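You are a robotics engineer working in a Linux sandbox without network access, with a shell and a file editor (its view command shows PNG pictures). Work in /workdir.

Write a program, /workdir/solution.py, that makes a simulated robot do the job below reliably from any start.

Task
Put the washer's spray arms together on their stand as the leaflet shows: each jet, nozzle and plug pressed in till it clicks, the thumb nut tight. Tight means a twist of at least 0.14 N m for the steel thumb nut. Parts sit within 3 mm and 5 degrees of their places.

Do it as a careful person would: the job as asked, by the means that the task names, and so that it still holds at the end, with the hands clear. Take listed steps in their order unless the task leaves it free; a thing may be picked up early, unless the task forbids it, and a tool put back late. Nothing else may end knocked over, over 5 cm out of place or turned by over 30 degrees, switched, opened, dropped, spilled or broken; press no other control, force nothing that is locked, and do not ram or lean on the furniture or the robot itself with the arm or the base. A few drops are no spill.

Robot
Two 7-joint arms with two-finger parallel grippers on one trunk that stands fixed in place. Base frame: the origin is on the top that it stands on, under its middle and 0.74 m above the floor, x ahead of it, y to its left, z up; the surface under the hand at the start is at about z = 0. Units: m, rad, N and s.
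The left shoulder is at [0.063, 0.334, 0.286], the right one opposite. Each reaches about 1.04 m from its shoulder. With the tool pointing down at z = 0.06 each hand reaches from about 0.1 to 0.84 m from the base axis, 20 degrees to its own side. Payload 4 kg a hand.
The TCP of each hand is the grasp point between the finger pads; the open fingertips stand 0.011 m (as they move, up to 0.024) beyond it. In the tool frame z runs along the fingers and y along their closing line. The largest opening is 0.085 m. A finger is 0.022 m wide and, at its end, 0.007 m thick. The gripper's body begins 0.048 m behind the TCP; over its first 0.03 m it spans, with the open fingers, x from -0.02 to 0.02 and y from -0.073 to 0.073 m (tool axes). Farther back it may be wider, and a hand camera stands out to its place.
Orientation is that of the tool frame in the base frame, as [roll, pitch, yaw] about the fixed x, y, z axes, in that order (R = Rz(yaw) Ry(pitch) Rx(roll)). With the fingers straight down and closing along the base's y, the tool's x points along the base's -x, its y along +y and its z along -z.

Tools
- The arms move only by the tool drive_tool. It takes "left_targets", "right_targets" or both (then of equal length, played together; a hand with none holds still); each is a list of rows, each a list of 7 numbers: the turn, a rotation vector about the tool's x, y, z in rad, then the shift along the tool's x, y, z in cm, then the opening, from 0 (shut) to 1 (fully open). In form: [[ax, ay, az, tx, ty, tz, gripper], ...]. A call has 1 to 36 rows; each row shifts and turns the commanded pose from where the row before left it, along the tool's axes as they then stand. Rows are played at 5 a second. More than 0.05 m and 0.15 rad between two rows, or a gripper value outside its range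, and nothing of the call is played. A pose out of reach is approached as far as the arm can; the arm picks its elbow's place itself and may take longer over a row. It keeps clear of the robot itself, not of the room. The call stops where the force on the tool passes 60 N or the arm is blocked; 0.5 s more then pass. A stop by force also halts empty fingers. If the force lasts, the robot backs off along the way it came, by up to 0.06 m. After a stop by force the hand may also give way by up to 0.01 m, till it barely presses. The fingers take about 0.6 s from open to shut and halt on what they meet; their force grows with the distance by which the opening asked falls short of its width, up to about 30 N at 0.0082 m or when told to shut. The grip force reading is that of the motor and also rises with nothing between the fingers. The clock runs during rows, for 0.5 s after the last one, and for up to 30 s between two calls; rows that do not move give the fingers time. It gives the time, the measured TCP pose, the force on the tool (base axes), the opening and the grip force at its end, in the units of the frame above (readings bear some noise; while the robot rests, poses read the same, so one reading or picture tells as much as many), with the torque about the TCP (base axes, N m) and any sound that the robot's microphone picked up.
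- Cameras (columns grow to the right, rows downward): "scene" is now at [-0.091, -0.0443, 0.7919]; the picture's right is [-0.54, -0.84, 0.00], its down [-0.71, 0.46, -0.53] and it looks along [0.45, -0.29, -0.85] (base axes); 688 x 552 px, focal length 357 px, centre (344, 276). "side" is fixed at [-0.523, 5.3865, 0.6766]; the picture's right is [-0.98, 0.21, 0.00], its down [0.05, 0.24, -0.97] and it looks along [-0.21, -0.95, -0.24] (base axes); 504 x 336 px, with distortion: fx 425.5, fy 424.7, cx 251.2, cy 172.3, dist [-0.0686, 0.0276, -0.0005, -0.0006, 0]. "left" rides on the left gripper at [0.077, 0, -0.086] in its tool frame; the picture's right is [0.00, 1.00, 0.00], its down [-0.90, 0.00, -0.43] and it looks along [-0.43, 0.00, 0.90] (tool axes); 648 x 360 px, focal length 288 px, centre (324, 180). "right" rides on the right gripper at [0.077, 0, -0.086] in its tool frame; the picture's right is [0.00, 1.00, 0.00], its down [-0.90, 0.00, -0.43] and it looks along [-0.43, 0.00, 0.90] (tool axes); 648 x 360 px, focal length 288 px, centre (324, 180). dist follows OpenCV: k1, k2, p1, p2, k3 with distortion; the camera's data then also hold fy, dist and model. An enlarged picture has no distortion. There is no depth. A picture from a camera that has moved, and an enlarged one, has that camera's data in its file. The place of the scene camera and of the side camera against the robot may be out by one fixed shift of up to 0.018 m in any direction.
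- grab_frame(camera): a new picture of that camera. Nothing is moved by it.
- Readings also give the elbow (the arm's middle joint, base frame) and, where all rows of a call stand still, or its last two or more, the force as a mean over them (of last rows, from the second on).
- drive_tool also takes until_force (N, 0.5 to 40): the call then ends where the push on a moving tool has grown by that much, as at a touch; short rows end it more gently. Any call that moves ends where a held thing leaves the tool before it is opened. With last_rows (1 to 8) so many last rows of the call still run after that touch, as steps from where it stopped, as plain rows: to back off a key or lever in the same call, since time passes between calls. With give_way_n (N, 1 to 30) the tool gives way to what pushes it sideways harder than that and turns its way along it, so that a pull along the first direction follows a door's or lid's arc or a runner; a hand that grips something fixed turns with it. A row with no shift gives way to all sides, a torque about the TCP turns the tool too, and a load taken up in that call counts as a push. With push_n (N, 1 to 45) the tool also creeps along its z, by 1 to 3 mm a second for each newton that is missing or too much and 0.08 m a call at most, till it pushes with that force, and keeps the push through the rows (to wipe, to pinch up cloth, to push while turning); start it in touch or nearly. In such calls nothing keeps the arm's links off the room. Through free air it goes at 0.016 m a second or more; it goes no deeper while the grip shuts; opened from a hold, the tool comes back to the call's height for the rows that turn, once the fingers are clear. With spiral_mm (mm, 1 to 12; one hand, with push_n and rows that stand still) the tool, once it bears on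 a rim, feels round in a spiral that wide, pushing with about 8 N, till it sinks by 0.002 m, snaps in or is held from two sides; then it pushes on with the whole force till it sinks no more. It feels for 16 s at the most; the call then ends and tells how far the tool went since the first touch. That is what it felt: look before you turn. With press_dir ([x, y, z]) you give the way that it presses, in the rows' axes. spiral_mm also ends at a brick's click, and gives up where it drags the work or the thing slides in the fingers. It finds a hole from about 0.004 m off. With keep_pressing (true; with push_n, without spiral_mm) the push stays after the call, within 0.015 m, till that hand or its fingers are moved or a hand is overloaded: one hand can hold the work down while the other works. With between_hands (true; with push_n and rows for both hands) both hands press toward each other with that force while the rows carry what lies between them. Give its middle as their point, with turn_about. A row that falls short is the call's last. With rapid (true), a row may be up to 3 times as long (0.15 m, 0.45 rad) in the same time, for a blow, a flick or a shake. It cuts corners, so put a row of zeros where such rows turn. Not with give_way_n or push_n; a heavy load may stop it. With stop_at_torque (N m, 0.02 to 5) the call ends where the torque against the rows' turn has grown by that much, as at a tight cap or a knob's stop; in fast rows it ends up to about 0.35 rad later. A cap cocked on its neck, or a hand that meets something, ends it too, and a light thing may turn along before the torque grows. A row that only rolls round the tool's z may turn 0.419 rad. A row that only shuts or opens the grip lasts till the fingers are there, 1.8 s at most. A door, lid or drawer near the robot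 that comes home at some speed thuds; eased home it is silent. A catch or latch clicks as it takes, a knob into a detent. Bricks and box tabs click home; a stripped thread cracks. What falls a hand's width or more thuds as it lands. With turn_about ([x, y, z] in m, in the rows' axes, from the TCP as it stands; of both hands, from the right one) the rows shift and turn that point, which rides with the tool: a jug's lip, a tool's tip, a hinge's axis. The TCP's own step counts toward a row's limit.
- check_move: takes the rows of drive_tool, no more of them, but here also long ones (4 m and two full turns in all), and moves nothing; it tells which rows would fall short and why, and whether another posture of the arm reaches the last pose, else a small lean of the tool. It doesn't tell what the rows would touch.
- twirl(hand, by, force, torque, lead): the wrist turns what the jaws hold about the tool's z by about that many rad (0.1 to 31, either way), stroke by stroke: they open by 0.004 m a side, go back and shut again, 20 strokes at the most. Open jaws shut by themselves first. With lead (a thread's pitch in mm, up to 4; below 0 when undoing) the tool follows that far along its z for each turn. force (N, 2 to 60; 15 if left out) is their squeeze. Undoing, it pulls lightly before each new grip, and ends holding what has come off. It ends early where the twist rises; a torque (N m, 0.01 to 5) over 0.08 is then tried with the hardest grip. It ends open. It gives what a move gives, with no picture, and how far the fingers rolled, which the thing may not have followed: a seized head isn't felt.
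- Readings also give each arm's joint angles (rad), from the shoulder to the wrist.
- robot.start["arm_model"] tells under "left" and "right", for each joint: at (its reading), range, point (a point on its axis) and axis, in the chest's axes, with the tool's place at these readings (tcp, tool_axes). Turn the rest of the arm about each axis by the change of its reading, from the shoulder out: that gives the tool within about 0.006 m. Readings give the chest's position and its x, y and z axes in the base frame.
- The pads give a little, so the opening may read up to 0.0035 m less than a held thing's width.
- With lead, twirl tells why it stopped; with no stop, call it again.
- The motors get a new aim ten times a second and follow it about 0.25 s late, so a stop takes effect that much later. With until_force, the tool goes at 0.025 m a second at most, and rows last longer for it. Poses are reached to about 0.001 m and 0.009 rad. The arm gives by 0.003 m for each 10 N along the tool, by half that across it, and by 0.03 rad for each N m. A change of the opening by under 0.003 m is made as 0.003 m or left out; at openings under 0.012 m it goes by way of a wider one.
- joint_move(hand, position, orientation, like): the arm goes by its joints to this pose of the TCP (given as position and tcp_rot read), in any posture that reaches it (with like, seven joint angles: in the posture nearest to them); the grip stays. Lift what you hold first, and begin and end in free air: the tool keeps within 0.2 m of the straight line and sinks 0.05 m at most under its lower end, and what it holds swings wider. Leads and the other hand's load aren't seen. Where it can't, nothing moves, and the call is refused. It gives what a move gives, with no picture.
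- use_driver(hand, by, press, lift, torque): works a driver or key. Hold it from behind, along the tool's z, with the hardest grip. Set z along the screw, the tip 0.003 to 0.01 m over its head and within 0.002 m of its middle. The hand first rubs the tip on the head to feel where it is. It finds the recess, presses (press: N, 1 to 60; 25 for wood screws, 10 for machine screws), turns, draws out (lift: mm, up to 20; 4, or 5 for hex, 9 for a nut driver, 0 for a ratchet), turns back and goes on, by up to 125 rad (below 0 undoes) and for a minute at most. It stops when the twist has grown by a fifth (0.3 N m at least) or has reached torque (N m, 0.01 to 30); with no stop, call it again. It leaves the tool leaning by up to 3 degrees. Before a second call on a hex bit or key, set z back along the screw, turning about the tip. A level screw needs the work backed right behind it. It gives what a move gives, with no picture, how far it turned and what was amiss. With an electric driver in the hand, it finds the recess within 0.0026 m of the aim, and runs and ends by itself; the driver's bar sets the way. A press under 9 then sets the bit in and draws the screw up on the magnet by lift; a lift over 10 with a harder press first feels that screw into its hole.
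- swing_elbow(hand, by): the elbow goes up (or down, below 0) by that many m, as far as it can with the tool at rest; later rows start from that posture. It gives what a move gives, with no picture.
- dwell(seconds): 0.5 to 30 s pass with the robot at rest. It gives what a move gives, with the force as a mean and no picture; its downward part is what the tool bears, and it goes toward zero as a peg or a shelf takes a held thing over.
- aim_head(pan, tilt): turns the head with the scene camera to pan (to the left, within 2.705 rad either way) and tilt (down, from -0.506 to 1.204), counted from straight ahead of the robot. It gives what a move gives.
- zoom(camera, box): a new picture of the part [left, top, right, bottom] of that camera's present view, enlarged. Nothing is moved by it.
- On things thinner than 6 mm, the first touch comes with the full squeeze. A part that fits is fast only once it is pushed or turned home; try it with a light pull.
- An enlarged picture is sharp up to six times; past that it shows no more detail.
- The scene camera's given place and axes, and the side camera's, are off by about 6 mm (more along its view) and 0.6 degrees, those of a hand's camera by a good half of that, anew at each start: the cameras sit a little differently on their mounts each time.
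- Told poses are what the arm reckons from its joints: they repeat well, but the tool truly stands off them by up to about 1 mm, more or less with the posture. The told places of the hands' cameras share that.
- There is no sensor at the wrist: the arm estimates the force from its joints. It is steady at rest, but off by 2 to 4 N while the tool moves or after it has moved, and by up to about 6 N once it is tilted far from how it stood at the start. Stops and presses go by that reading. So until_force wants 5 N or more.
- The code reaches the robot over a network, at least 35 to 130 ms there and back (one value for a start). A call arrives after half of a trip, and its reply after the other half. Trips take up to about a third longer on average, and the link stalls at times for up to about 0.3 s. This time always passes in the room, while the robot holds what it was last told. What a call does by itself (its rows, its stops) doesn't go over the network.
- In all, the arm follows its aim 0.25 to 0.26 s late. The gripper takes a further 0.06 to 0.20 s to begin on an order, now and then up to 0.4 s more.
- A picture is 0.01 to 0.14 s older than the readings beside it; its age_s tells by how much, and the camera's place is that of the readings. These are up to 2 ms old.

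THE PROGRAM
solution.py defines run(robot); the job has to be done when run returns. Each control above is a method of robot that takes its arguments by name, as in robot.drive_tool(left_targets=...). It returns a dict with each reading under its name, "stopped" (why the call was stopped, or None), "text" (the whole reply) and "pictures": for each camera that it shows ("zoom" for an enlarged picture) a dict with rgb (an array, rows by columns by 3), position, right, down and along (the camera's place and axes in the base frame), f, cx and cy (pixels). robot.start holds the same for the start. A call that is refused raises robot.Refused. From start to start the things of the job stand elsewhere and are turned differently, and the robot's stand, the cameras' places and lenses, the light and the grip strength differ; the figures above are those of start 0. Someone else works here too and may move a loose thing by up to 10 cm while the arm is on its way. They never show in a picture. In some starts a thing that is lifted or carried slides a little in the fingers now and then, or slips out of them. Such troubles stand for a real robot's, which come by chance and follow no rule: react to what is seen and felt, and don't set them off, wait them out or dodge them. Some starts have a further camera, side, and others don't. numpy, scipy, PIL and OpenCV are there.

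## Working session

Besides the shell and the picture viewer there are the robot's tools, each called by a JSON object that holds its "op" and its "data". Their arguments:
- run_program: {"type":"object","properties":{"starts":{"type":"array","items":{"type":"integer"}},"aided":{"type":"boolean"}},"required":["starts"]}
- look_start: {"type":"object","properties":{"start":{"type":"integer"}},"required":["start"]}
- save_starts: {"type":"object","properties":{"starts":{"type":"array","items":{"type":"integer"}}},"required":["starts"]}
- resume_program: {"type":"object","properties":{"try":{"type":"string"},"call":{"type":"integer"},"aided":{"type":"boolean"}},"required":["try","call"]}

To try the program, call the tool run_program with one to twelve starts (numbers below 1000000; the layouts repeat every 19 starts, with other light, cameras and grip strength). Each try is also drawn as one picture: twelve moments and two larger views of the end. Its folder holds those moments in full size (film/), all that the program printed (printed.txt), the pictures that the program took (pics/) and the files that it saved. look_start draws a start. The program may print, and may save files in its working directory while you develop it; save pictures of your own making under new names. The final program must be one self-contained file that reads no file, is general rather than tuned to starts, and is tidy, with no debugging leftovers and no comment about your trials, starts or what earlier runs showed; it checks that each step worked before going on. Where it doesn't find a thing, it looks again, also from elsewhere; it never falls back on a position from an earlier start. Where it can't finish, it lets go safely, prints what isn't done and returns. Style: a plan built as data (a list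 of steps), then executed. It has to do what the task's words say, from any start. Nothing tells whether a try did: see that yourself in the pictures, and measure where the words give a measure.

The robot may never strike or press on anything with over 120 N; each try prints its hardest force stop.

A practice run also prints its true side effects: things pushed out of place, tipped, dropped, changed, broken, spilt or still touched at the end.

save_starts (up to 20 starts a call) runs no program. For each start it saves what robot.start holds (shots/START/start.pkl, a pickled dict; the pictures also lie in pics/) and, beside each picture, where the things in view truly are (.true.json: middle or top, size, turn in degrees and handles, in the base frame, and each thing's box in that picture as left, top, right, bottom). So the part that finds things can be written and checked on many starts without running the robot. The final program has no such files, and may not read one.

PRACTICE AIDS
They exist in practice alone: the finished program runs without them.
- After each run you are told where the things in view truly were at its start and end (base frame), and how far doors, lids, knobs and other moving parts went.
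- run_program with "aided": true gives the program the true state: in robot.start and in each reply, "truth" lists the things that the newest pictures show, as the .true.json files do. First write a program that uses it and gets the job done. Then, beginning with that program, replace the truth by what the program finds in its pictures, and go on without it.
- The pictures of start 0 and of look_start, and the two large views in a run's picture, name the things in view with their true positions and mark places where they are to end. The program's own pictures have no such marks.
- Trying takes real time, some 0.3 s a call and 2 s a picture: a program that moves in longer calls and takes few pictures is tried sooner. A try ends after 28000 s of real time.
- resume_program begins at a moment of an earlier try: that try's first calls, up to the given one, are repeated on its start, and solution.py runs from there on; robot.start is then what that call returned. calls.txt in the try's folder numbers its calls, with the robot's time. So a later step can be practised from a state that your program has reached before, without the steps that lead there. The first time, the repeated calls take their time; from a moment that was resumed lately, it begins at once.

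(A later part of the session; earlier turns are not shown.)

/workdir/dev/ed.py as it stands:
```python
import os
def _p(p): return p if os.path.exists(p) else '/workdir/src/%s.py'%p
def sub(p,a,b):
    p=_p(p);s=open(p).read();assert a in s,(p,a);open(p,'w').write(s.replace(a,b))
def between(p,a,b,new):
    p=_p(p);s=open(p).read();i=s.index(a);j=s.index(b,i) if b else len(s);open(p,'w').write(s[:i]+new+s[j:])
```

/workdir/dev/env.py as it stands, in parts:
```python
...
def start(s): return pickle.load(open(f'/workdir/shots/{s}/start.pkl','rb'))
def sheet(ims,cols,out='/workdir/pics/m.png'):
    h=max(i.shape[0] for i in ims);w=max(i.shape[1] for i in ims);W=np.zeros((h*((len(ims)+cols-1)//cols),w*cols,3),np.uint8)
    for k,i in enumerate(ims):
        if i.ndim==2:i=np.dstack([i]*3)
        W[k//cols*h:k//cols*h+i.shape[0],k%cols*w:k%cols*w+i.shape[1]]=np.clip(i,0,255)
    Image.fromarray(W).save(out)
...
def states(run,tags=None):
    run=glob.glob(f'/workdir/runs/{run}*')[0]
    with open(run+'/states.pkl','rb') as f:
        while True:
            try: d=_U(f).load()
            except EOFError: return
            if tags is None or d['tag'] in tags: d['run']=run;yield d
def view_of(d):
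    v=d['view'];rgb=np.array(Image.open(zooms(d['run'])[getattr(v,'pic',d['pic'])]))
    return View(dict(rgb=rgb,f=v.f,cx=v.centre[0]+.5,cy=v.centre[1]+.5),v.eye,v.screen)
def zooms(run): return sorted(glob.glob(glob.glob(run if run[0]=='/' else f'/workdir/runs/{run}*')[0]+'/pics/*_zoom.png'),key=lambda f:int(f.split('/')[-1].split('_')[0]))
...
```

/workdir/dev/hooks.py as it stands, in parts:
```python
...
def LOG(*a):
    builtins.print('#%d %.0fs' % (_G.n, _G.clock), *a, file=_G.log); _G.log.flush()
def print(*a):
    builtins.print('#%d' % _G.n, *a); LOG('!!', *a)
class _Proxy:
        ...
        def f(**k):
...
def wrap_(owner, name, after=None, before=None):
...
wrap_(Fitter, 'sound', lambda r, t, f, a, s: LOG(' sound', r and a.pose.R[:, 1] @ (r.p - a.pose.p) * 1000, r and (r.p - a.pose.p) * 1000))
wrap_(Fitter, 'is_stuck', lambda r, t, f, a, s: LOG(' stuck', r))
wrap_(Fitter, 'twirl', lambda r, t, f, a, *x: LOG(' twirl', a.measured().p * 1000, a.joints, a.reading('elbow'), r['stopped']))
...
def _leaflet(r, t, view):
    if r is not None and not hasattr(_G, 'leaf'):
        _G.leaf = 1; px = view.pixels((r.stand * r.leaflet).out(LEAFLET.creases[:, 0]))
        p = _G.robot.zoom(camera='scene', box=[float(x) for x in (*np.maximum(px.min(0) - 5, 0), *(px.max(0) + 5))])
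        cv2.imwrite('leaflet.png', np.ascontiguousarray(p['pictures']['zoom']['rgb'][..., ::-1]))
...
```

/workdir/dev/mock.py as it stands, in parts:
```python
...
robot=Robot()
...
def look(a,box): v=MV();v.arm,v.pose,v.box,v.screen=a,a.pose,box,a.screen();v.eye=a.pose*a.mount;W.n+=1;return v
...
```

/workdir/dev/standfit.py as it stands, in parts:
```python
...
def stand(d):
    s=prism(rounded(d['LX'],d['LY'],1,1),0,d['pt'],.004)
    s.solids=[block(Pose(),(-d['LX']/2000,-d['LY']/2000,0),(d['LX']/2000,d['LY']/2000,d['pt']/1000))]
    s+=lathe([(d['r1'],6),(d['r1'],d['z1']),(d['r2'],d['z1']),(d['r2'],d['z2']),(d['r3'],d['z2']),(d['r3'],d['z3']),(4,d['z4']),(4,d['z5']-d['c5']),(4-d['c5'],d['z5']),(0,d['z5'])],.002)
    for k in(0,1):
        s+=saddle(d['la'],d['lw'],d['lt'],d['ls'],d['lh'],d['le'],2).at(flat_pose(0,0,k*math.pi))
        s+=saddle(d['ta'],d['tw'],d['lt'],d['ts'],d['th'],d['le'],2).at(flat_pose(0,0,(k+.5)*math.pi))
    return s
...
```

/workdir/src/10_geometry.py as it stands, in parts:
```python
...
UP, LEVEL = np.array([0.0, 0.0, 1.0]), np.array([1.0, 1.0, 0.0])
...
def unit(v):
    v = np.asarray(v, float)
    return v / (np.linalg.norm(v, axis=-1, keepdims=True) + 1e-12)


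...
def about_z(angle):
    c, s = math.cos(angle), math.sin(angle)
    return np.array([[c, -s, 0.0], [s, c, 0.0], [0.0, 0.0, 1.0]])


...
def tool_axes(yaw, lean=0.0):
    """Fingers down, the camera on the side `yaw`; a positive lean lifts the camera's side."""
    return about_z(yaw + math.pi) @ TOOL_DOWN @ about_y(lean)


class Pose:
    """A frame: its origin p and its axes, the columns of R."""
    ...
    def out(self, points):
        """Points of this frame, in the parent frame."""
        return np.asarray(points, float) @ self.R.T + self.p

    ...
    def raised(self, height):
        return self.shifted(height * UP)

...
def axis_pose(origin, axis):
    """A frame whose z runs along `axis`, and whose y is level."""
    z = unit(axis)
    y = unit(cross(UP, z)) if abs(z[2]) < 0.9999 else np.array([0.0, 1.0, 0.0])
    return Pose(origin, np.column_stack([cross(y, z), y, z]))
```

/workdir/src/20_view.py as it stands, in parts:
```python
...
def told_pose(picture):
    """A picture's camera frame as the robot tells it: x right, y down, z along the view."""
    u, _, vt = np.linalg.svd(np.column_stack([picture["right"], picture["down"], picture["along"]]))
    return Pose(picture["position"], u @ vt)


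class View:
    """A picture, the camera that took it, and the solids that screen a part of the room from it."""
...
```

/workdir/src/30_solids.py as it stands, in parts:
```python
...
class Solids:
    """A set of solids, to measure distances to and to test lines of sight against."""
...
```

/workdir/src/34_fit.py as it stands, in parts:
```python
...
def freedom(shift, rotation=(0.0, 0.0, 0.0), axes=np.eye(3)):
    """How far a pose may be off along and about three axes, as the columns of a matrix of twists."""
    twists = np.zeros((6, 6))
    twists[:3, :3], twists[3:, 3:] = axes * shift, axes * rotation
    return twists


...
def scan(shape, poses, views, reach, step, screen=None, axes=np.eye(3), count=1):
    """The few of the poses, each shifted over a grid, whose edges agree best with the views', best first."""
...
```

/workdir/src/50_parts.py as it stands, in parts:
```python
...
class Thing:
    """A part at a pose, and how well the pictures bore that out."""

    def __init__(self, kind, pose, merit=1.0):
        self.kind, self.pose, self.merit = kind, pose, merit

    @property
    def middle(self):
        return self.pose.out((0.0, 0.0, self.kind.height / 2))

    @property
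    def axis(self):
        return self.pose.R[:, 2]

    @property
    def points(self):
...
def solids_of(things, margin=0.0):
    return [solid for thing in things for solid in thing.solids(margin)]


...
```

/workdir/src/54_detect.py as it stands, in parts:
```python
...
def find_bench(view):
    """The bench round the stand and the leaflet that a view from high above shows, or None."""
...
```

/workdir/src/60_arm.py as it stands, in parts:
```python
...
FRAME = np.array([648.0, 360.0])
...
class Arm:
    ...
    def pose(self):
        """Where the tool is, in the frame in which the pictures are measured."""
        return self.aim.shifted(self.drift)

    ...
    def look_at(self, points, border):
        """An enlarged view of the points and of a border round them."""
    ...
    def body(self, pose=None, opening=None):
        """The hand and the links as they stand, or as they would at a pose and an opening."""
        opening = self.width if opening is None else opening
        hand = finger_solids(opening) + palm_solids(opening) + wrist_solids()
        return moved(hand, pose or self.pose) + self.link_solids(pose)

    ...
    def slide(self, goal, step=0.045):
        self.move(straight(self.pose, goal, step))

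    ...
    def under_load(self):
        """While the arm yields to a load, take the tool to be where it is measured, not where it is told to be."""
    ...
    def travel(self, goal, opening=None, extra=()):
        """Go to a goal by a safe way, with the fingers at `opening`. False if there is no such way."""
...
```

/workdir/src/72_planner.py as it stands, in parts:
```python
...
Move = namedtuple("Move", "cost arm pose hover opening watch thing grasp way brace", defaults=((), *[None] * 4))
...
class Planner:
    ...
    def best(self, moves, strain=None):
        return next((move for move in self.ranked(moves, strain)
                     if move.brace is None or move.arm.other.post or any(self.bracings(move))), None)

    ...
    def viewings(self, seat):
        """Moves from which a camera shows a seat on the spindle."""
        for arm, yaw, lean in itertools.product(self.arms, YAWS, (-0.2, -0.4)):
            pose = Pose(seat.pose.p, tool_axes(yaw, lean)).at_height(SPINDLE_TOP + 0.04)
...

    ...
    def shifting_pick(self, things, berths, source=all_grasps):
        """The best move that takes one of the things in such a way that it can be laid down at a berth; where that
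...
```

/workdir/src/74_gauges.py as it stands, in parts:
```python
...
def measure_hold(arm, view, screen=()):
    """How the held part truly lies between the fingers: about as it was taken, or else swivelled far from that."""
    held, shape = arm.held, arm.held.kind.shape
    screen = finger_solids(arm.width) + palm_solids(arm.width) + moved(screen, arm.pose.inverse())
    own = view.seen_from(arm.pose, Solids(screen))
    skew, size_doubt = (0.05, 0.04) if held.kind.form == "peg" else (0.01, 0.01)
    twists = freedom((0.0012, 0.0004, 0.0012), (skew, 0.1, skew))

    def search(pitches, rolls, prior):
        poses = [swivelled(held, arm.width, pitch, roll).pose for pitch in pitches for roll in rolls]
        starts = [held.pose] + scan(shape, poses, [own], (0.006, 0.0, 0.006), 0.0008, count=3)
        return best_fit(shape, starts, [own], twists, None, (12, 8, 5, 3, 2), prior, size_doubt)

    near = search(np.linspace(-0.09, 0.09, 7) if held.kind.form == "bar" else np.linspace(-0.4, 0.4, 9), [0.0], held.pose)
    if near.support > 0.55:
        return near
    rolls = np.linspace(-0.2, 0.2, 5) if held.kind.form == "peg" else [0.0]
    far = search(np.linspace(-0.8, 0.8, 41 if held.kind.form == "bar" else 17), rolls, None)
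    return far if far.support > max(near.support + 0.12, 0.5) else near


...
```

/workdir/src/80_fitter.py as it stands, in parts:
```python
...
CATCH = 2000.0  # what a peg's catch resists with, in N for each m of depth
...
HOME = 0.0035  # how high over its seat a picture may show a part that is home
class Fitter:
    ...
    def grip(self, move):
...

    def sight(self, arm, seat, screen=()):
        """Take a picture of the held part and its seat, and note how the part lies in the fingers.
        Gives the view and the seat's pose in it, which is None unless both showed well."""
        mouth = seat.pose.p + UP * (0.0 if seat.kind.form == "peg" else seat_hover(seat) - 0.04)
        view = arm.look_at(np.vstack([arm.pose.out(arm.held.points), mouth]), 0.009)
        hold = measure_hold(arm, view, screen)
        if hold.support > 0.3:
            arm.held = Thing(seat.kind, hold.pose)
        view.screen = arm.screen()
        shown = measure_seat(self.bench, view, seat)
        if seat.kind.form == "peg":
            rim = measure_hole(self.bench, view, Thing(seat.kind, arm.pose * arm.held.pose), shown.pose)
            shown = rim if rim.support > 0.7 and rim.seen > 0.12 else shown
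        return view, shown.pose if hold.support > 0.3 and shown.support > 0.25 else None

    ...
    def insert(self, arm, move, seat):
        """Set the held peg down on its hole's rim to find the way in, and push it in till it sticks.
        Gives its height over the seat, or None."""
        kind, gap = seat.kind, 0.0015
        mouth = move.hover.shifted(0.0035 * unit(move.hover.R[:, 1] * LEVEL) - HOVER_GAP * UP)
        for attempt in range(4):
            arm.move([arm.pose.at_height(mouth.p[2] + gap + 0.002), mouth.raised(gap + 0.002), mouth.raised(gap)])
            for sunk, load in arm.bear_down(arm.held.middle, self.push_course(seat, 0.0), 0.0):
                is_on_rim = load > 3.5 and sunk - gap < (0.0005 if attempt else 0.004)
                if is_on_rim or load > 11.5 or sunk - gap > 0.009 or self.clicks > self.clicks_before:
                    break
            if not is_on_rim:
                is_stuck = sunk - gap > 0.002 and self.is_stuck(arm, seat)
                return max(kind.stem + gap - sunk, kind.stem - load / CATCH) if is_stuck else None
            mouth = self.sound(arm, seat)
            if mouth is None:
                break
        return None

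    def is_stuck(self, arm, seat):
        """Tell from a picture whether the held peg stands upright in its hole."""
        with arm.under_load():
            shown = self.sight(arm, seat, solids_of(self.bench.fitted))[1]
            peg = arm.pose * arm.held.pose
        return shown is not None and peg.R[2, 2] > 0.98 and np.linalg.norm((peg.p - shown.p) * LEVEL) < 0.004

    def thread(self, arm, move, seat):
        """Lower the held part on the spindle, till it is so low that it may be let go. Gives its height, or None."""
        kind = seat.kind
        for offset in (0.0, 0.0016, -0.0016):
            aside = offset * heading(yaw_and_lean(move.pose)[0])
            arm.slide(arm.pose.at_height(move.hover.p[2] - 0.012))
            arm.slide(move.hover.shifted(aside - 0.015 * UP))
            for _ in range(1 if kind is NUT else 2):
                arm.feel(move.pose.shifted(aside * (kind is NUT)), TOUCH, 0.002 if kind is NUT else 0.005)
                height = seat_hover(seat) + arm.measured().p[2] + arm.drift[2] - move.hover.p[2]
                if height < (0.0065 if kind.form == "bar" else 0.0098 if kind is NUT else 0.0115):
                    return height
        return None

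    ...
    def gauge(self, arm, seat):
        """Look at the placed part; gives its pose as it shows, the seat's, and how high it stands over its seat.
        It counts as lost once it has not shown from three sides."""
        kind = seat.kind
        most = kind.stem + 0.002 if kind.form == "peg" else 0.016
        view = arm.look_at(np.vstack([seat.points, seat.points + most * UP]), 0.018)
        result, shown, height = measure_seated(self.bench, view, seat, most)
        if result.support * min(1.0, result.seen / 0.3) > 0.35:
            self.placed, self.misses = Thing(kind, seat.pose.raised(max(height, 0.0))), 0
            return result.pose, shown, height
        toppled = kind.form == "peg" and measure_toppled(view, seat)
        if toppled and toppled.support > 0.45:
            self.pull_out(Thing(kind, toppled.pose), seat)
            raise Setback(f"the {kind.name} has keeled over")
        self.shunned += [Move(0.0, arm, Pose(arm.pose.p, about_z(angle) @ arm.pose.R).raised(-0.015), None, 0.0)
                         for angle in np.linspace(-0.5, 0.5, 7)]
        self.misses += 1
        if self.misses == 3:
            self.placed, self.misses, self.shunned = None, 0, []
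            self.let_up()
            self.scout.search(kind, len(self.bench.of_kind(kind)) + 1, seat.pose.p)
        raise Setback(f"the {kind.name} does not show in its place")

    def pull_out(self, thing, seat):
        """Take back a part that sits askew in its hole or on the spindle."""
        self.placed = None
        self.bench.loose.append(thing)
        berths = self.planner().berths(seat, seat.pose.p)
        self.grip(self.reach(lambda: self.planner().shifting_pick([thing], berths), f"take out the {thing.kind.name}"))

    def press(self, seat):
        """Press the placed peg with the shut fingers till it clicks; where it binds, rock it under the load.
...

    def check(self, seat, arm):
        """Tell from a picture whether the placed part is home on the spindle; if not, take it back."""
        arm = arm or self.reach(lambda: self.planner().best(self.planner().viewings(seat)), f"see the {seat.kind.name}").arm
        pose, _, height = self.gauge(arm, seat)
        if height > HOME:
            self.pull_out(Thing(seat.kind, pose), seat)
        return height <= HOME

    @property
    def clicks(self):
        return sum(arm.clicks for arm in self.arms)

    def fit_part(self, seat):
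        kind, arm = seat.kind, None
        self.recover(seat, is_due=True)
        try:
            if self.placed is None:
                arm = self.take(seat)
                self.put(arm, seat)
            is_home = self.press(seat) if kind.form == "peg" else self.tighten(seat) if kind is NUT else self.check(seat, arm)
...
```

```bash
cd /workdir && cat > /tmp/e.py <<'E'
exec(open('/workdir/dev/ed.py').read())
between('90_plan','        self.first_views =','        if bench is None:','''        self.has_head_view = "head pan, tilt" in readings
        self.lookouts = itertools.cycle([(arm, Pose((x, arm.pose.p[1], z), tool_axes(sense * inward)))
                                         for x, z, inward in LOOKOUTS for arm, sense in zip(self.arms, (-1, 1))])
        self.scout = self.fitter = self.seat = None
        self.seats = {}

    def next_overview(self):
        """First the view of the head's camera, if there is a head; then those of the hands, from high up."""
        if self.has_head_view:
            self.has_head_view, picture = False, self.robot.start["pictures"]["scene"]
            screen = Solids([solid for arm in self.arms for solid in arm.body() + [arm.foot]])
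            return View(picture, told_pose(picture), screen)
        arm, lookout = next(self.lookouts)
        if arm.bench:
            arm.travel(lookout)
        else:
            arm.slide(lookout)
        return arm.look((0.0, 0.0, *FRAME))

    def find_stand(self):
        bench = find_bench(self.next_overview())
''')
between('dev/hooks.py','def _leaflet(','def _surveyed','''wrap_(globals(), 'find_bench', lambda r, t, v: LOG('bench', r and (r.stand.p * 1000, r.leaflet.p * 1000), v.eye.p * 1000))
''')
E
python3 /tmp/e.py; cat > /tmp/a.py <<'E'
exec(open('/workdir/dev/env.py').read())
for d in sorted(glob.glob('/workdir/shots/*')):
    s=int(d.split('/')[-1]);st=start(s);p=st['pictures']['scene']['position']
    if ('head pan, tilt' in st)!=(np.linalg.norm(p)<1.5): print('odd',s,p)
    if 'head pan, tilt' in st: print(s,np.round(p,2),st['head pan, tilt'],end=';') if s%10==0 else 0
print([k for k in start(20)])
E
python3 /tmp/a.py; sed -n 1,200p dev/mock.py
```

```text
0 [-0.09 -0.04  0.79] [-0.571, 1.007];10 [-0.09 -0.    0.78] [-0.066, 1.171];1000 [-0.09 -0.02  0.79] [-0.265, 1.084];1010 [-0.1  -0.02  0.78] [-0.374, 1.201];1020 [-0.09 -0.03  0.79] [-0.337, 1.066];1030 [-0.09 -0.    0.78] [-0.026, 1.159];1040 [-0.09 -0.04  0.79] [-0.524, 1.028];1050 [-0.09 -0.02  0.78] [-0.209, 1.105];['stopped', 'text', 'clock', 'left_position', 'left_tcp_rot', 'left_force', 'left_torque', 'left_gripper_width', 'left_finger_force', 'left_joint angles', 'left_elbow', 'right_position', 'right_tcp_rot', 'right_force', 'right_torque', 'right_gripper_width', 'right_finger_force', 'right_joint angles', 'right_elbow', 'chest position', 'chest axes', 'pictures', 'arm_model']
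# kinematic mock: python3 dev/mock.py layout seed slip move
exec(open('/workdir/dev/env.py').read())
import builtins,traceback
RUNS={0:'036_start0',**{s:'038_start%d'%s for s in range(1,7)},**{s:'039_start%d'%s for s in range(7,19)}}
layout,seed,P_SLIP,P_MOVE=int(sys.argv[1]),int(sys.argv[2]),float(sys.argv[3]),float(sys.argv[4])
rng=np.random.default_rng(1000*layout+seed)
out=open('/tmp/mock/%d_%d.log'%(layout,seed),'w')
class W: n=0;clock=0;truth=[];bad=[];moved=0;slips=0
def LOG(*a): builtins.print('#%d'%W.n,*a,file=out);out.flush()
def print(*a): LOG('!!',*a);W.bad.append(' '.join(map(str,a)))
def ptxt(p): y,l=yaw_and_lean(p);return '%s yaw %.0f lean %.0f'%(np.round(p.p*1000),math.degrees(y),math.degrees(l))
scout=next(states(RUNS[layout] if layout else '021_start0',('surveyed',)))['scout'];bench,arms=scout.bench,scout.arms
A={a.side:a for a in arms}
def settle(kind,p,lying=None,axis=None,spread=0.):
    for k in range(1000):
        q=np.array(p)+(spread+.0005*k)*rng.uniform(-1,1,3)*LEVEL;q[2]=.07
        if kind.form=='peg' or kind is SLEEVE and lying: t=Thing(kind,resting(kind,q,-UP if axis is None and kind.form=='peg' and rng.random()<.08 else heading(rng.uniform(0,7)) if axis is None else axis,0))
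        else: t=Thing(kind,flat_pose(*q[:2],rng.uniform(0,7) if axis is None else math.atan2(axis[1],axis[0])))
        up=Thing(kind,t.pose.raised(.02));t=Thing(kind,t.pose.raised(bench.level_under(up) if kind.form!='bar' else 0))
        with_=bench.loose;bench.loose=W.truth;S=Solids([s._replace(margin=0.) for s in bench.solids()+[a.foot for a in arms]]);bench.loose=with_
        if S.clearance(t.points+.0008*UP)>0 and bench.holds(t.points).all(): return t
    raise SystemExit('no place')
class Robot:
    class Refused(Exception): pass
    def reply(s,a,pose,joints=None,stopped=None):
        W.n+=1;joints=a.chain.posture(pose) if joints is None else joints
        r={'text':'','stopped':stopped,a.side+'_position':pose.p,a.side+'_tcp_rot':Rotation.from_matrix(pose.R).as_euler('xyz'),a.side+'_force':np.zeros(3)}
        if joints is not None: r[a.side+'_joint angles']=joints
        return r
    def slip(s,a,pose):
        if a.load and rng.random()<P_SLIP*(a.measured().apart(pose)[0]>.04):
            p=a.measured().p+rng.random()*(pose.p-a.measured().p);t=settle(a.held.kind,p,rng.random()<.5,(a.pose*a.held.pose).R[:,0] if a.held.kind.form=='bar' else None,.03)
            W.truth.append(t);a.load=None;W.slips+=1;LOG('slip',t.kind.name,bench.stand.into(t.middle));return Pose(p,a.measured().R)
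    def drive_tool(s,**k):
        side='left' if 'left_targets' in k else 'right';a=A[side];pose=a.measured()
        for row in k[side+'_targets']: pose=pose*Pose(np.array(row[3:6])/100,turn(row[:3]))
        W.clock+=.2*len(k[side+'_targets'])+.6
        if row[6]==0 and a.pending: a.load,a.pending=a.pending,None
        r=s.reply(a,pose);r[side+'_gripper_width']=max(row[6]*WIDEST,a.load or 0)
        if a.load and a.held is None and row[6]*WIDEST>a.load: a.load=None
        return r
    def joint_move(s,hand,position,orientation,like):
        a=A[hand];pose=Pose(position,Rotation.from_euler('xyz',orientation).as_matrix());W.clock+=np.abs(np.array(like)-a.joints).max()/.35+1
        slipped=s.slip(a,pose)
        if slipped: return s.reply(a,a.measured(),a.joints,'the held thing left the tool')
        return s.reply(a,pose,np.array(like))
    def check_move(s,**k): return {'text':''}
robot=Robot()
for a in arms: a.robot=robot;a.is_calibrated=True;a.load=a.pending=None;a.drift=np.zeros(3);a.aim=a.measured()
W.truth=[Thing(t.kind,t.pose) for t in bench.loose]
class MV: pass
def look(a,box): v=MV();v.arm,v.pose,v.box,v.screen=a,a.pose,box,a.screen();v.eye=a.pose*a.mount;W.n+=1;return v
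Arm.look=look
def sees(v,t,others):
    px=v.arm.frame_pixels(v.pose,t.points);ok=(px>v.box[:2]).all(1)&(px<v.box[2:]).all(1)&(v.eye.into(t.points)[:,2]>0)
    if ok.mean()<.5: return 0
    S=Solids(v.screen.members+bench.furniture()+moved(STAND.solids[1:],bench.stand)+solids_of(bench.fitted)+solids_of(o for o in others if o is not t))
    return (ok&~S.hide(v.eye.p,t.points+.001*UP)).mean()
def take_in(s,views,focus=None):
    for v in views:
        bench.loose=[t for t in bench.loose if t is not focus and sees(v,t,bench.loose)<(.6 if t.kind.form=='bar' else .85)]
        for t in W.truth:
            if sees(v,t,W.truth)>(.4 if t.kind.form=='bar' else .65):
                n=Thing(t.kind,t.pose.shifted(rng.normal(0,.0003,3)*LEVEL),rng.uniform(.7,.9));n.true=t;bench.note(n)
Scout.take_in=take_in
def nearest(thing): return min((t for t in W.truth if t.kind is thing.kind),key=lambda t:np.linalg.norm(t.middle-thing.middle),default=None)
def patch(owner,name):
    old=getattr(owner,name)
    def deco(f): setattr(owner,name,lambda *a,**k:f(old,*a,**k))
    return deco
@patch(Fitter,'approach')
def _(old,f,move,opening=None):
    if move.thing and not move.arm.held and not move.arm.pose.is_near(move.hover,.05,1) and rng.random()<P_MOVE:
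        t=nearest(move.thing)
        if t and not getattr(t,'was_moved',0):
            W.truth.remove(t);n=settle(t.kind,t.middle+rng.uniform(.04,.1)*heading(rng.uniform(0,7)),t.is_lying,t.pose.R[:,0] if t.kind.form=='bar' else None);n.was_moved=1
            W.truth.append(n);W.moved+=1;LOG('moved',t.kind.name,bench.stand.into(n.middle))
    return old(f,move,opening)
@patch(Arm,'travel')
def _(old,a,goal,*x):
    t=time.process_time();p=a.pose;r=old(a,goal,*x);t=time.process_time()-t
    if not r or t>3: LOG(' travel',a.side,r,ptxt(p),'->',ptxt(goal),a.held and a.held.kind.name,'%.1fs'%t)
    if not r: save('travel',arm=a,goal=goal,x=x)
    return r
@patch(Fitter,'grip')
def _(old,f,move):
    t=nearest(move.thing);a=move.arm
    if t and np.linalg.norm(t.middle-move.thing.middle)<.004: a.pending=move.grasp.width
    old(f,move);W.truth.remove(t);a.fresh=True
    LOG(' gripped',t.kind.name,a.side,'cost %.2f'%move.cost,ptxt(move.pose));return a
@patch(Fitter,'lay_down')
def _(old,f,a,b):
    old(f,a,b);t=bench.loose[-1];W.truth.append(Thing(t.kind,t.pose.shifted(rng.normal(0,.001,3)*LEVEL)));LOG(' laid',bench.stand.into(t.middle))
@patch(Fitter,'sweep')
def _(old,f,move):
    t=nearest(move.thing);old(f,move);W.truth.remove(t);W.truth.append(settle(t.kind,t.middle+move.way-.004*unit(move.way),t.is_lying,t.axis));LOG(' swept',move.way)
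def sight(f,a,seat,screen=()):
    if a.fresh:
        a.fresh=False;k=seat.kind;s=.04 if k.form=='peg' else .008 if k.form=='washer' else .003;c=Pose(a.held.middle)
        a.held=Thing(k,(c*Pose(rng.normal(0,.0005,3)*(1,.3,1),turn(rng.normal(0,s,3)))*c.inverse())*a.held.pose)
    return None,seat.pose.shifted(rng.normal(0,.0003,3))
Fitter.sight=sight
Fitter.insert=lambda f,a,move,seat:(a.slide(move.pose),.004)[1]
Arm.bear_down=lambda a,*x:iter([(.004,6.)])
@patch(Fitter,'hold_down')
def _(old,f,m):
    was=m.arm.other.post;t=time.process_time();r=old(f,m)
    if not was: LOG(' hold_down',r,m.arm.side,ptxt(m.pose),'helper',r and ptxt(m.arm.other.pose),'%.1fs'%(time.process_time()-t))
    if not r: W.bad.append('no helper')
    return r
Fitter.gauge=lambda f,a,seat:(seat.pose,seat.pose,0.)
def press(f,seat):
    def choose(): P=f.planner();return P.best(P.presses(f.placed,seat))
    f.reach(choose,'press');return True
Fitter.press=press
Fitter.tighten=lambda f,seat:bool(f.reach(lambda:f.planner().best(f.planner().turnings(seat)),'turn'))
@patch(Scout,'search')
def _(old,s,kind,count=1,near=None):
    n=W.n;old(s,kind,count,near);LOG(' search',kind.name,count,near,'->',len(bench.of_kind(kind)),W.n-n)
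    if near is None: W.bad.append('full search '+kind.name)
class _P(pickle.Pickler):
    def persistent_id(s,o):
        if isinstance(o,Kind): return ('kind',o.name)
        if isinstance(o,(Robot,MV)): return ('none',0)
        if isinstance(o,type) and globals().get(o.__name__) is o and o.__name__!='Rotation': return ('cls',o.__name__)
dumpf=open('/tmp/mock/%d_%d.pkl'%(layout,seed),'wb')
def save(tag,**k): _P(dumpf).dump(dict(tag=tag,n=W.n,fitter=job.fitter,seat=job.seat,truth=W.truth,**k));dumpf.flush()
job=Job.__new__(Job);job.robot,job.arms,job.scout,job.seat=robot,arms,scout,None;job.fitter=Fitter(bench,arms,scout)
job.seats={p:Thing(p.kind,bench.stand*flat_pose(p.x/1000,p.y/1000,p.yaw,p.z/1000)) for p in LEAFLET_ORDER}
result='OK'
try:
    for step in PLAN[2:]+[LAST_STEP]:
        LOG('STEP',step.what,step.arguments[0][1:4] if step.action is Job.fit else '','cpu %.0f'%time.process_time());n0=-1;ok=False
        for k in range(step.attempts):
            n0=W.n
            try: step.action(job,*step.arguments);ok=True;break
            except Setback as e:
                print(step.what+':',e);save('setback',what=str(e))
                if W.n==n0: break
        if not ok and step.is_needed: result='FAIL '+step.what;break
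except Exception: result='CRASH';LOG(traceback.format_exc())
from collections import Counter
bad=Counter(b.split(': ',1)[-1] for b in W.bad if 'left the tool' not in b and 'slipped' not in b)
builtins.print(layout,seed,result,'calls',W.n,'clock %.0f cpu %.0f'%(W.clock,time.process_time()),'slips',W.slips,'moves',W.moved,dict(bad))
```

```bash
cd /workdir && cat > /tmp/e.py <<'E'
exec(open('/workdir/dev/ed.py').read())
sub('74_gauges','''    twists = freedom((0.0012, 0.0004, 0.0012), (skew, 0.1, skew))
''','''    twists = freedom((0.0012, 0.0004, 0.0012), (skew, 0.1, skew))
    sight_axes = axis_pose(held.middle, (held.middle - own.eye.p) * (1.0, 0.0, 1.0)).R
    reach = (0.006, 0.0, 0.0 if held.kind.form == "peg" else 0.006)
''')
sub('74_gauges','scan(shape, poses, [own], (0.006, 0.0, 0.006), 0.0008, count=3)','scan(shape, poses, [own], reach, 0.0008, axes=sight_axes, count=3)')
E
python3 /tmp/e.py; cat > /tmp/a.py <<'E'
exec(open('/workdir/dev/env.py').read())
for run in sys.argv[1:]:
    L=open(f'/workdir/runs/{run}/log.txt').read().split('\n');want={}
    for i,l in enumerate(L):
        if ' stuck ' in l:
            h=next(x for x in L[i::-1] if 'hold pic' in x);b=next(x for x in L[i::-1] if ' bear ' in x)
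            want[int(h.split()[4])]=(l.split()[-1],float(b.split()[-1].split(':')[0])-1.5)
    for d in states(run,('hold',)):
        if d['pic'] in want:
            v=view_of(d);arm=d['arm'];r=measure_hold(arm,v,solids_of(arm.bench.fitted));tip=(0,0,-arm.held.kind.stem)
            rise=(arm.pose.R@(r.pose.out(tip)-arm.held.pose.out(tip)))[2]*1000
            print(run,d['pic'],want[d['pic']][0],'depth %.1f rise %.1f tilt %.0f turn %.0f sup %.2f'%(want[d['pic']][1],rise,math.degrees(math.acos((arm.pose*r.pose).R[2,2])),math.degrees(math.acos(min(1,r.pose.R[:,2]@arm.held.axis))),r.support),flush=True)
E
time (python3 /tmp/a.py $(cd runs; ls -d 041*) > /tmp/o1 &  python3 /tmp/a.py 038_start2 038_start5 $(cd runs; ls -d 042* 043*) > /tmp/o2; wait); cat /tmp/o1 /tmp/o2 | awk '$3=="False" || $7>1 || $9>8 || $13<0.45 || $5<3'; cat /tmp/o1 /tmp/o2 | wc -l
```

```text
041_start10 119 False depth 5.3 rise -0.2 tilt 1 turn 0 sup 0.69
041_start11 114 False depth 5.1 rise 0.3 tilt 1 turn 1 sup 0.59
041_start11 128 False depth 5.2 rise 0.4 tilt 2 turn 2 sup 0.65
041_start12 73 False depth 7.0 rise 0.3 tilt 5 turn 5 sup 0.64
041_start14 31 True depth 2.8 rise 0.4 tilt 7 turn 3 sup 0.79
041_start14 133 False depth 4.5 rise 0.2 tilt 1 turn 1 sup 0.62
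041_start17 96 True depth 0.9 rise 0.0 tilt 0 turn 0 sup 0.71
041_start3 39 False depth 7.8 rise 1.6 tilt 12 turn 11 sup 0.56
041_start3 107 False depth 4.3 rise 0.2 tilt 1 turn 1 sup 0.58
041_start6 152 False depth 4.9 rise 0.1 tilt 3 turn 2 sup 0.71
041_start7 53 True depth 5.9 rise 0.8 tilt 9 turn 8 sup 0.62
041_start7 96 False depth 5.1 rise 1.8 tilt 16 turn 16 sup 0.49
041_start8 112 False depth 7.4 rise 0.9 tilt 4 turn 4 sup 0.66
041_start9 66 True depth 0.8 rise -0.0 tilt 10 turn 9 sup 0.76
038_start2 92 False depth 5.7 rise 1.3 tilt 13 turn 13 sup 0.59
038_start5 107 False depth 3.6 rise -0.3 tilt 1 turn 1 sup 0.61
043_start19 75 False depth 6.0 rise 1.0 tilt 13 turn 9 sup 0.68
189Traceback (most recent call last):
  File "/tmp/a.py", line 8, in <module>
    for d in states(run,('hold',)):
             ~~~~~~^^^^^^^^^^^^^^^
  File "<string>", line 53, in states
FileNotFoundError: [Errno 2] No such file or directory: '/workdir/runs/043_start20/states.pkl'

real	0m37.570s
user	0m32.072s
sys	0m16.493s
```

```bash
cd /workdir && cat > /tmp/a.py <<'E'
exec(open('/workdir/dev/env.py').read())
R={}
for run in sorted(glob.glob('/workdir/runs/04[123]*/states.pkl')):
    for d in states(run.split('/')[-2],('seated',)):
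        k=d['seat'].kind
        if k.form!='peg':
            a=math.degrees(math.acos(unit(d['view'].eye.p-d['seat'].middle)[2]))
            R.setdefault(k.name,[]).append((round(a),round(d['result'][2]*1000,1),round(d['result'][0].support,2)))
for k,v in R.items(): print(k,' '.join('%d:%.1f(%.0f)'%(a,h,100*s) for a,h,s in sorted(v)))
E
python3 /tmp/a.py
```

```text
bearing ring 0:-0.9(82) 0:-0.3(90) 0:-0.1(84) 0:-0.0(90) 0:0.1(87) 1:-0.6(90) 1:-0.3(89) 1:-0.3(89) 1:-0.2(87) 1:-0.1(91) 1:0.3(90) 1:0.5(86) 1:10.2(48) 5:-1.6(85) 37:-0.5(82) 37:0.7(85) 38:-0.7(84) 38:-0.6(79) 38:-0.6(84) 38:-0.2(81) 38:-0.2(84) 38:-0.1(83) 38:0.4(79) 39:-1.0(83) 39:-0.6(86) 39:-0.4(85) 40:-0.5(84)
wash arm 0:-0.3(78) 5:0.5(81) 8:0.3(85) 9:0.0(82) 30:0.6(72) 30:0.7(82) 30:1.4(76) 31:0.7(76) 32:0.5(74) 32:1.1(73) 33:0.2(78) 33:1.3(76) 34:-0.6(78) 34:0.3(76) 34:0.8(74) 34:0.9(77) 34:1.0(73) 35:-0.7(80) 35:-0.6(74) 35:0.6(81) 35:0.7(78) 35:1.2(70) 35:1.2(71) 35:1.3(68) 35:1.5(73) 36:0.6(74)
spacer sleeve 12:-0.7(83) 12:-0.2(84) 12:0.5(84) 13:0.7(80) 21:0.7(85) 22:0.4(83) 22:0.6(85) 23:1.5(81) 23:1.8(81) 24:0.5(78) 29:0.1(83) 30:-0.0(78) 30:1.0(82) 31:0.2(76) 31:0.2(82) 31:0.5(84) 31:0.7(82) 31:0.7(83) 31:1.1(83) 31:1.3(79) 32:0.1(82) 33:-0.3(80) 43:-0.8(83) 45:0.0(81)
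rinse arm 2:1.7(78) 2:4.1(76) 21:2.0(71) 22:1.7(71) 23:1.2(73) 24:-0.5(80) 25:1.2(79) 25:1.2(81) 25:1.2(81) 26:-0.6(76) 26:1.5(70) 31:1.0(70) 32:0.5(75) 35:3.8(14) 39:0.7(68) 40:-0.0(72) 40:0.1(73) 40:0.2(76) 40:0.6(74) 40:0.8(74) 40:0.8(78) 40:1.1(69) 41:0.7(71) 41:0.8(80) 41:1.0(15) 41:1.4(15)
brass bush 26:-0.4(72) 27:-2.4(78) 27:-1.1(77) 27:0.2(79) 27:0.4(80) 37:-0.3(80) 37:-0.2(75) 38:-1.0(71) 38:-0.6(77) 38:-0.2(73)
thumb nut 27:-1.3(66) 27:-0.3(64) 27:-0.1(63) 27:7.3(62) 28:-0.7(63) 28:-0.0(61) 28:0.0(61) 28:0.2(60) 28:0.7(61) 28:6.2(63) 28:6.4(67) 28:7.0(64) 28:7.1(59) 28:7.2(63) 28:7.8(64) 28:8.4(64) 29:-0.3(64) 29:0.5(59) 29:7.4(63) 29:7.4(67)
```

```bash
cd /workdir && cat > /tmp/e.py <<'E'
exec(open('/workdir/dev/ed.py').read())
between('80_fitter','''                is_stuck = sunk - gap''','''            mouth = self.sound''','''                depth = self.depth_in_hole(arm, sunk - gap)
                return kind.stem - min(depth, load / CATCH) if depth > 0.002 else None
''')
between('80_fitter','    def is_stuck','    def thread','''    def depth_in_hole(self, arm, sunk):
        """How deep the held peg is in, from how far the tool has sunk and how far it has given way in the fingers."""
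        held = arm.held
        with arm.under_load():
            hold = measure_hold(arm, arm.look_at(arm.pose.out(held.points), 0.009), solids_of(self.bench.fitted))
        if hold.support < 0.5:
            return sunk
        arm.held, tip = Thing(held.kind, hold.pose), -held.kind.stem * UP
        is_upright = (arm.pose * hold.pose).R[2, 2] > 0.935
        return (sunk - arm.pose.R[2] @ (hold.pose.out(tip) - held.pose.out(tip))) * is_upright

''')
sub('80_fitter','def sight(self, arm, seat, screen=()):','def sight(self, arm, seat):')
sub('80_fitter','measure_hold(arm, view, screen)','measure_hold(arm, view)')
sub('80_fitter','''        self.shunned += [Move(0.0, arm, Pose(arm.pose.p, about_z(angle) @ arm.pose.R).raised(-0.015), None, 0.0)
                         for angle in np.linspace(-0.5, 0.5, 7)]
        self.misses += 1''','''        self.shun_view(arm)
        self.misses += 1''')
between('80_fitter','    def pull_out','    def press(','''    def shun_view(self, arm):
        """See to it that the next look is taken from another side."""
        self.shunned += [Move(0.0, arm, Pose(arm.pose.p, about_z(angle) @ arm.pose.R).raised(-0.015), None, 0.0)
                         for angle in np.linspace(-0.5, 0.5, 7)]

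    def pull_out(self, thing, seat):
        """Take back a part that sits askew in its hole or on the spindle; till it is held, it counts as placed."""
        placed, self.placed = self.placed, None
        self.bench.loose.append(thing)
        try:
            berths = self.planner().berths(seat, seat.pose.p)
            self.grip(self.reach(lambda: self.planner().shifting_pick([thing], berths), f"take out the {seat.kind.name}"))
        finally:
            if thing in self.bench.loose:
                self.bench.loose.remove(thing)
                self.placed = placed

''')
between('80_fitter','    def check(self','    @property\n    def clicks','''    def check(self, seat, arm):
        """Tell from a slanting view whether the placed part is home on the spindle. It is taken back once it has
        shown too high from three sides."""
        def choose():
            planner = self.planner()
            return planner.best(planner.viewings(seat))

        for _ in range(3):
            if arm is None or unit(arm.pose.out(arm.mount.p) - seat.middle)[2] > 0.95:
                arm = self.reach(choose, f"see the {seat.kind.name}").arm
            pose, _, height = self.gauge(arm, seat)
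            if height < HOME:
                return True
            self.shun_view(arm)
            arm = None
        self.pull_out(Thing(seat.kind, pose), seat)
        return False

''')
sub('dev/hooks.py',"wrap_(Fitter, 'is_stuck', lambda r, t, f, a, s: LOG(' stuck', r))","wrap_(Fitter, 'depth_in_hole', lambda r, t, f, a, s: LOG(' depth %.1f of %.1f' % (1000 * r, 1000 * s)))")
E
python3 /tmp/e.py; awk -F'[# ]' '$2>=735 && $2<770' runs/041_start5/log.txt | cut -c1-190; cat > /tmp/a.py <<'E'
exec(open('/workdir/dev/env.py').read())
z=zooms('041_start5')
sheet([np.array(Image.open(z[i])) for i in (111,112,113,114,115,116)],2)
E
python3 /tmp/a.py
```

```text
#735 1328s  feel short 1.0 F [0.3 0.7 3.6] w 26.0
#735 1328s  lowered height 0.7
#738 1330s   seat pic 110 sup 0.58 seen 0.21 size -0.2 shift [-1.1  0.2  0.2] yaw 0.08
#738 1330s   seated pic 110 sup 0.82 seen 0.82 size 0.2 height 0.7 tilt 0.5 
#738 1330s STEP fit the rinse arm (0, 0, 80) real 2051 cpu 331
#740 1336s  travel right True [ 436.  -307.6  123.7] yaw 12 lean -11 0.1s
#742 1336s   survey pic 111 4.2s loose 7 boards 2 ['m0.88 [-0.3  1.   0. ] ']
#745 1348s  feel short 1.0 F [ 1.3 -0.8  1.1] w 36.0
#748 1352s  gripped rinse arm -0.20 cost 1.24 w 24.0
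#750 1356s  travel right True [ 379.1 -151.1  171.2] yaw 0 lean -11 0.4s
#752 1356s   hold pic 112 sup 0.24 seen 0.65 size -0.8 moved [ 0.8  0.1 -0.9] [-0.1  0.2 -0.8] 
#752 1356s   seat pic 112 sup 0.51 seen 0.23 size -0.0 shift [-1.6  0.3  0.2] yaw 0.04
#753 1365s  travel right True [ 370.5 -151.2  171.2] yaw -180 lean -11 0.2s
#755 1365s   hold pic 113 sup 0.26 seen 0.71 size 0.9 moved [ 1.  -0.6  2.1] [-0.3 -1.3  0.4] 
#755 1365s   seat pic 113 sup 0.51 seen 0.21 size -0.5 shift [-0.7  0.3  0.2] yaw 0.08
#756 1371s >> joint_move {'hand': 'right', 'position': [0.3796194400956875, -0.14766042073689312, 0.17189731763148158], 'like': [0.4402719848930511, 0.424168289188132, 0.0, 1.814570677225261
#756 1371s !! fit the rinse arm: the right arm was stopped: stopped (right hand): the held thing left the tool; the commanded pose is now the measured one
#757 1372s !! the rinse arm has slipped from the fingers
#760 1373s   seat pic 114 sup 0.40 seen 0.36 size -0.1 shift [-1.3  0.3 -0. ] yaw 0.16
#760 1373s   seated pic 114 sup 0.14 seen 0.92 size -0.4 height 3.8 tilt 2.1 
#760 1373s !! fit the rinse arm: the rinse arm does not show in its place
#763 1374s   seat pic 115 sup 0.42 seen 0.37 size -0.2 shift [-1.2  0.4  0.1] yaw -0.06
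#763 1374s   seated pic 115 sup 0.15 seen 0.91 size -0.1 height 1.4 tilt 0.6 
#763 1374s !! fit the rinse arm: the rinse arm does not show in its place
#765 1382s  travel right True [ 374.8 -151.2  157.5] yaw -60 lean -23 0.1s
#767 1382s   seat pic 116 sup 0.52 seen 0.36 size 0.1 shift [-1.5  0.   0.1] yaw 0.02
#767 1382s   seated pic 116 sup 0.15 seen 0.88 size 0.1 height 1.0 tilt 1.5 
#767 1382s  search rinse arm 1 [ 0.4 -0.2  0.1]
#768 1386s  travel right True [348.5 -48.5 256.6] yaw -45 lean 15 0.1s
```

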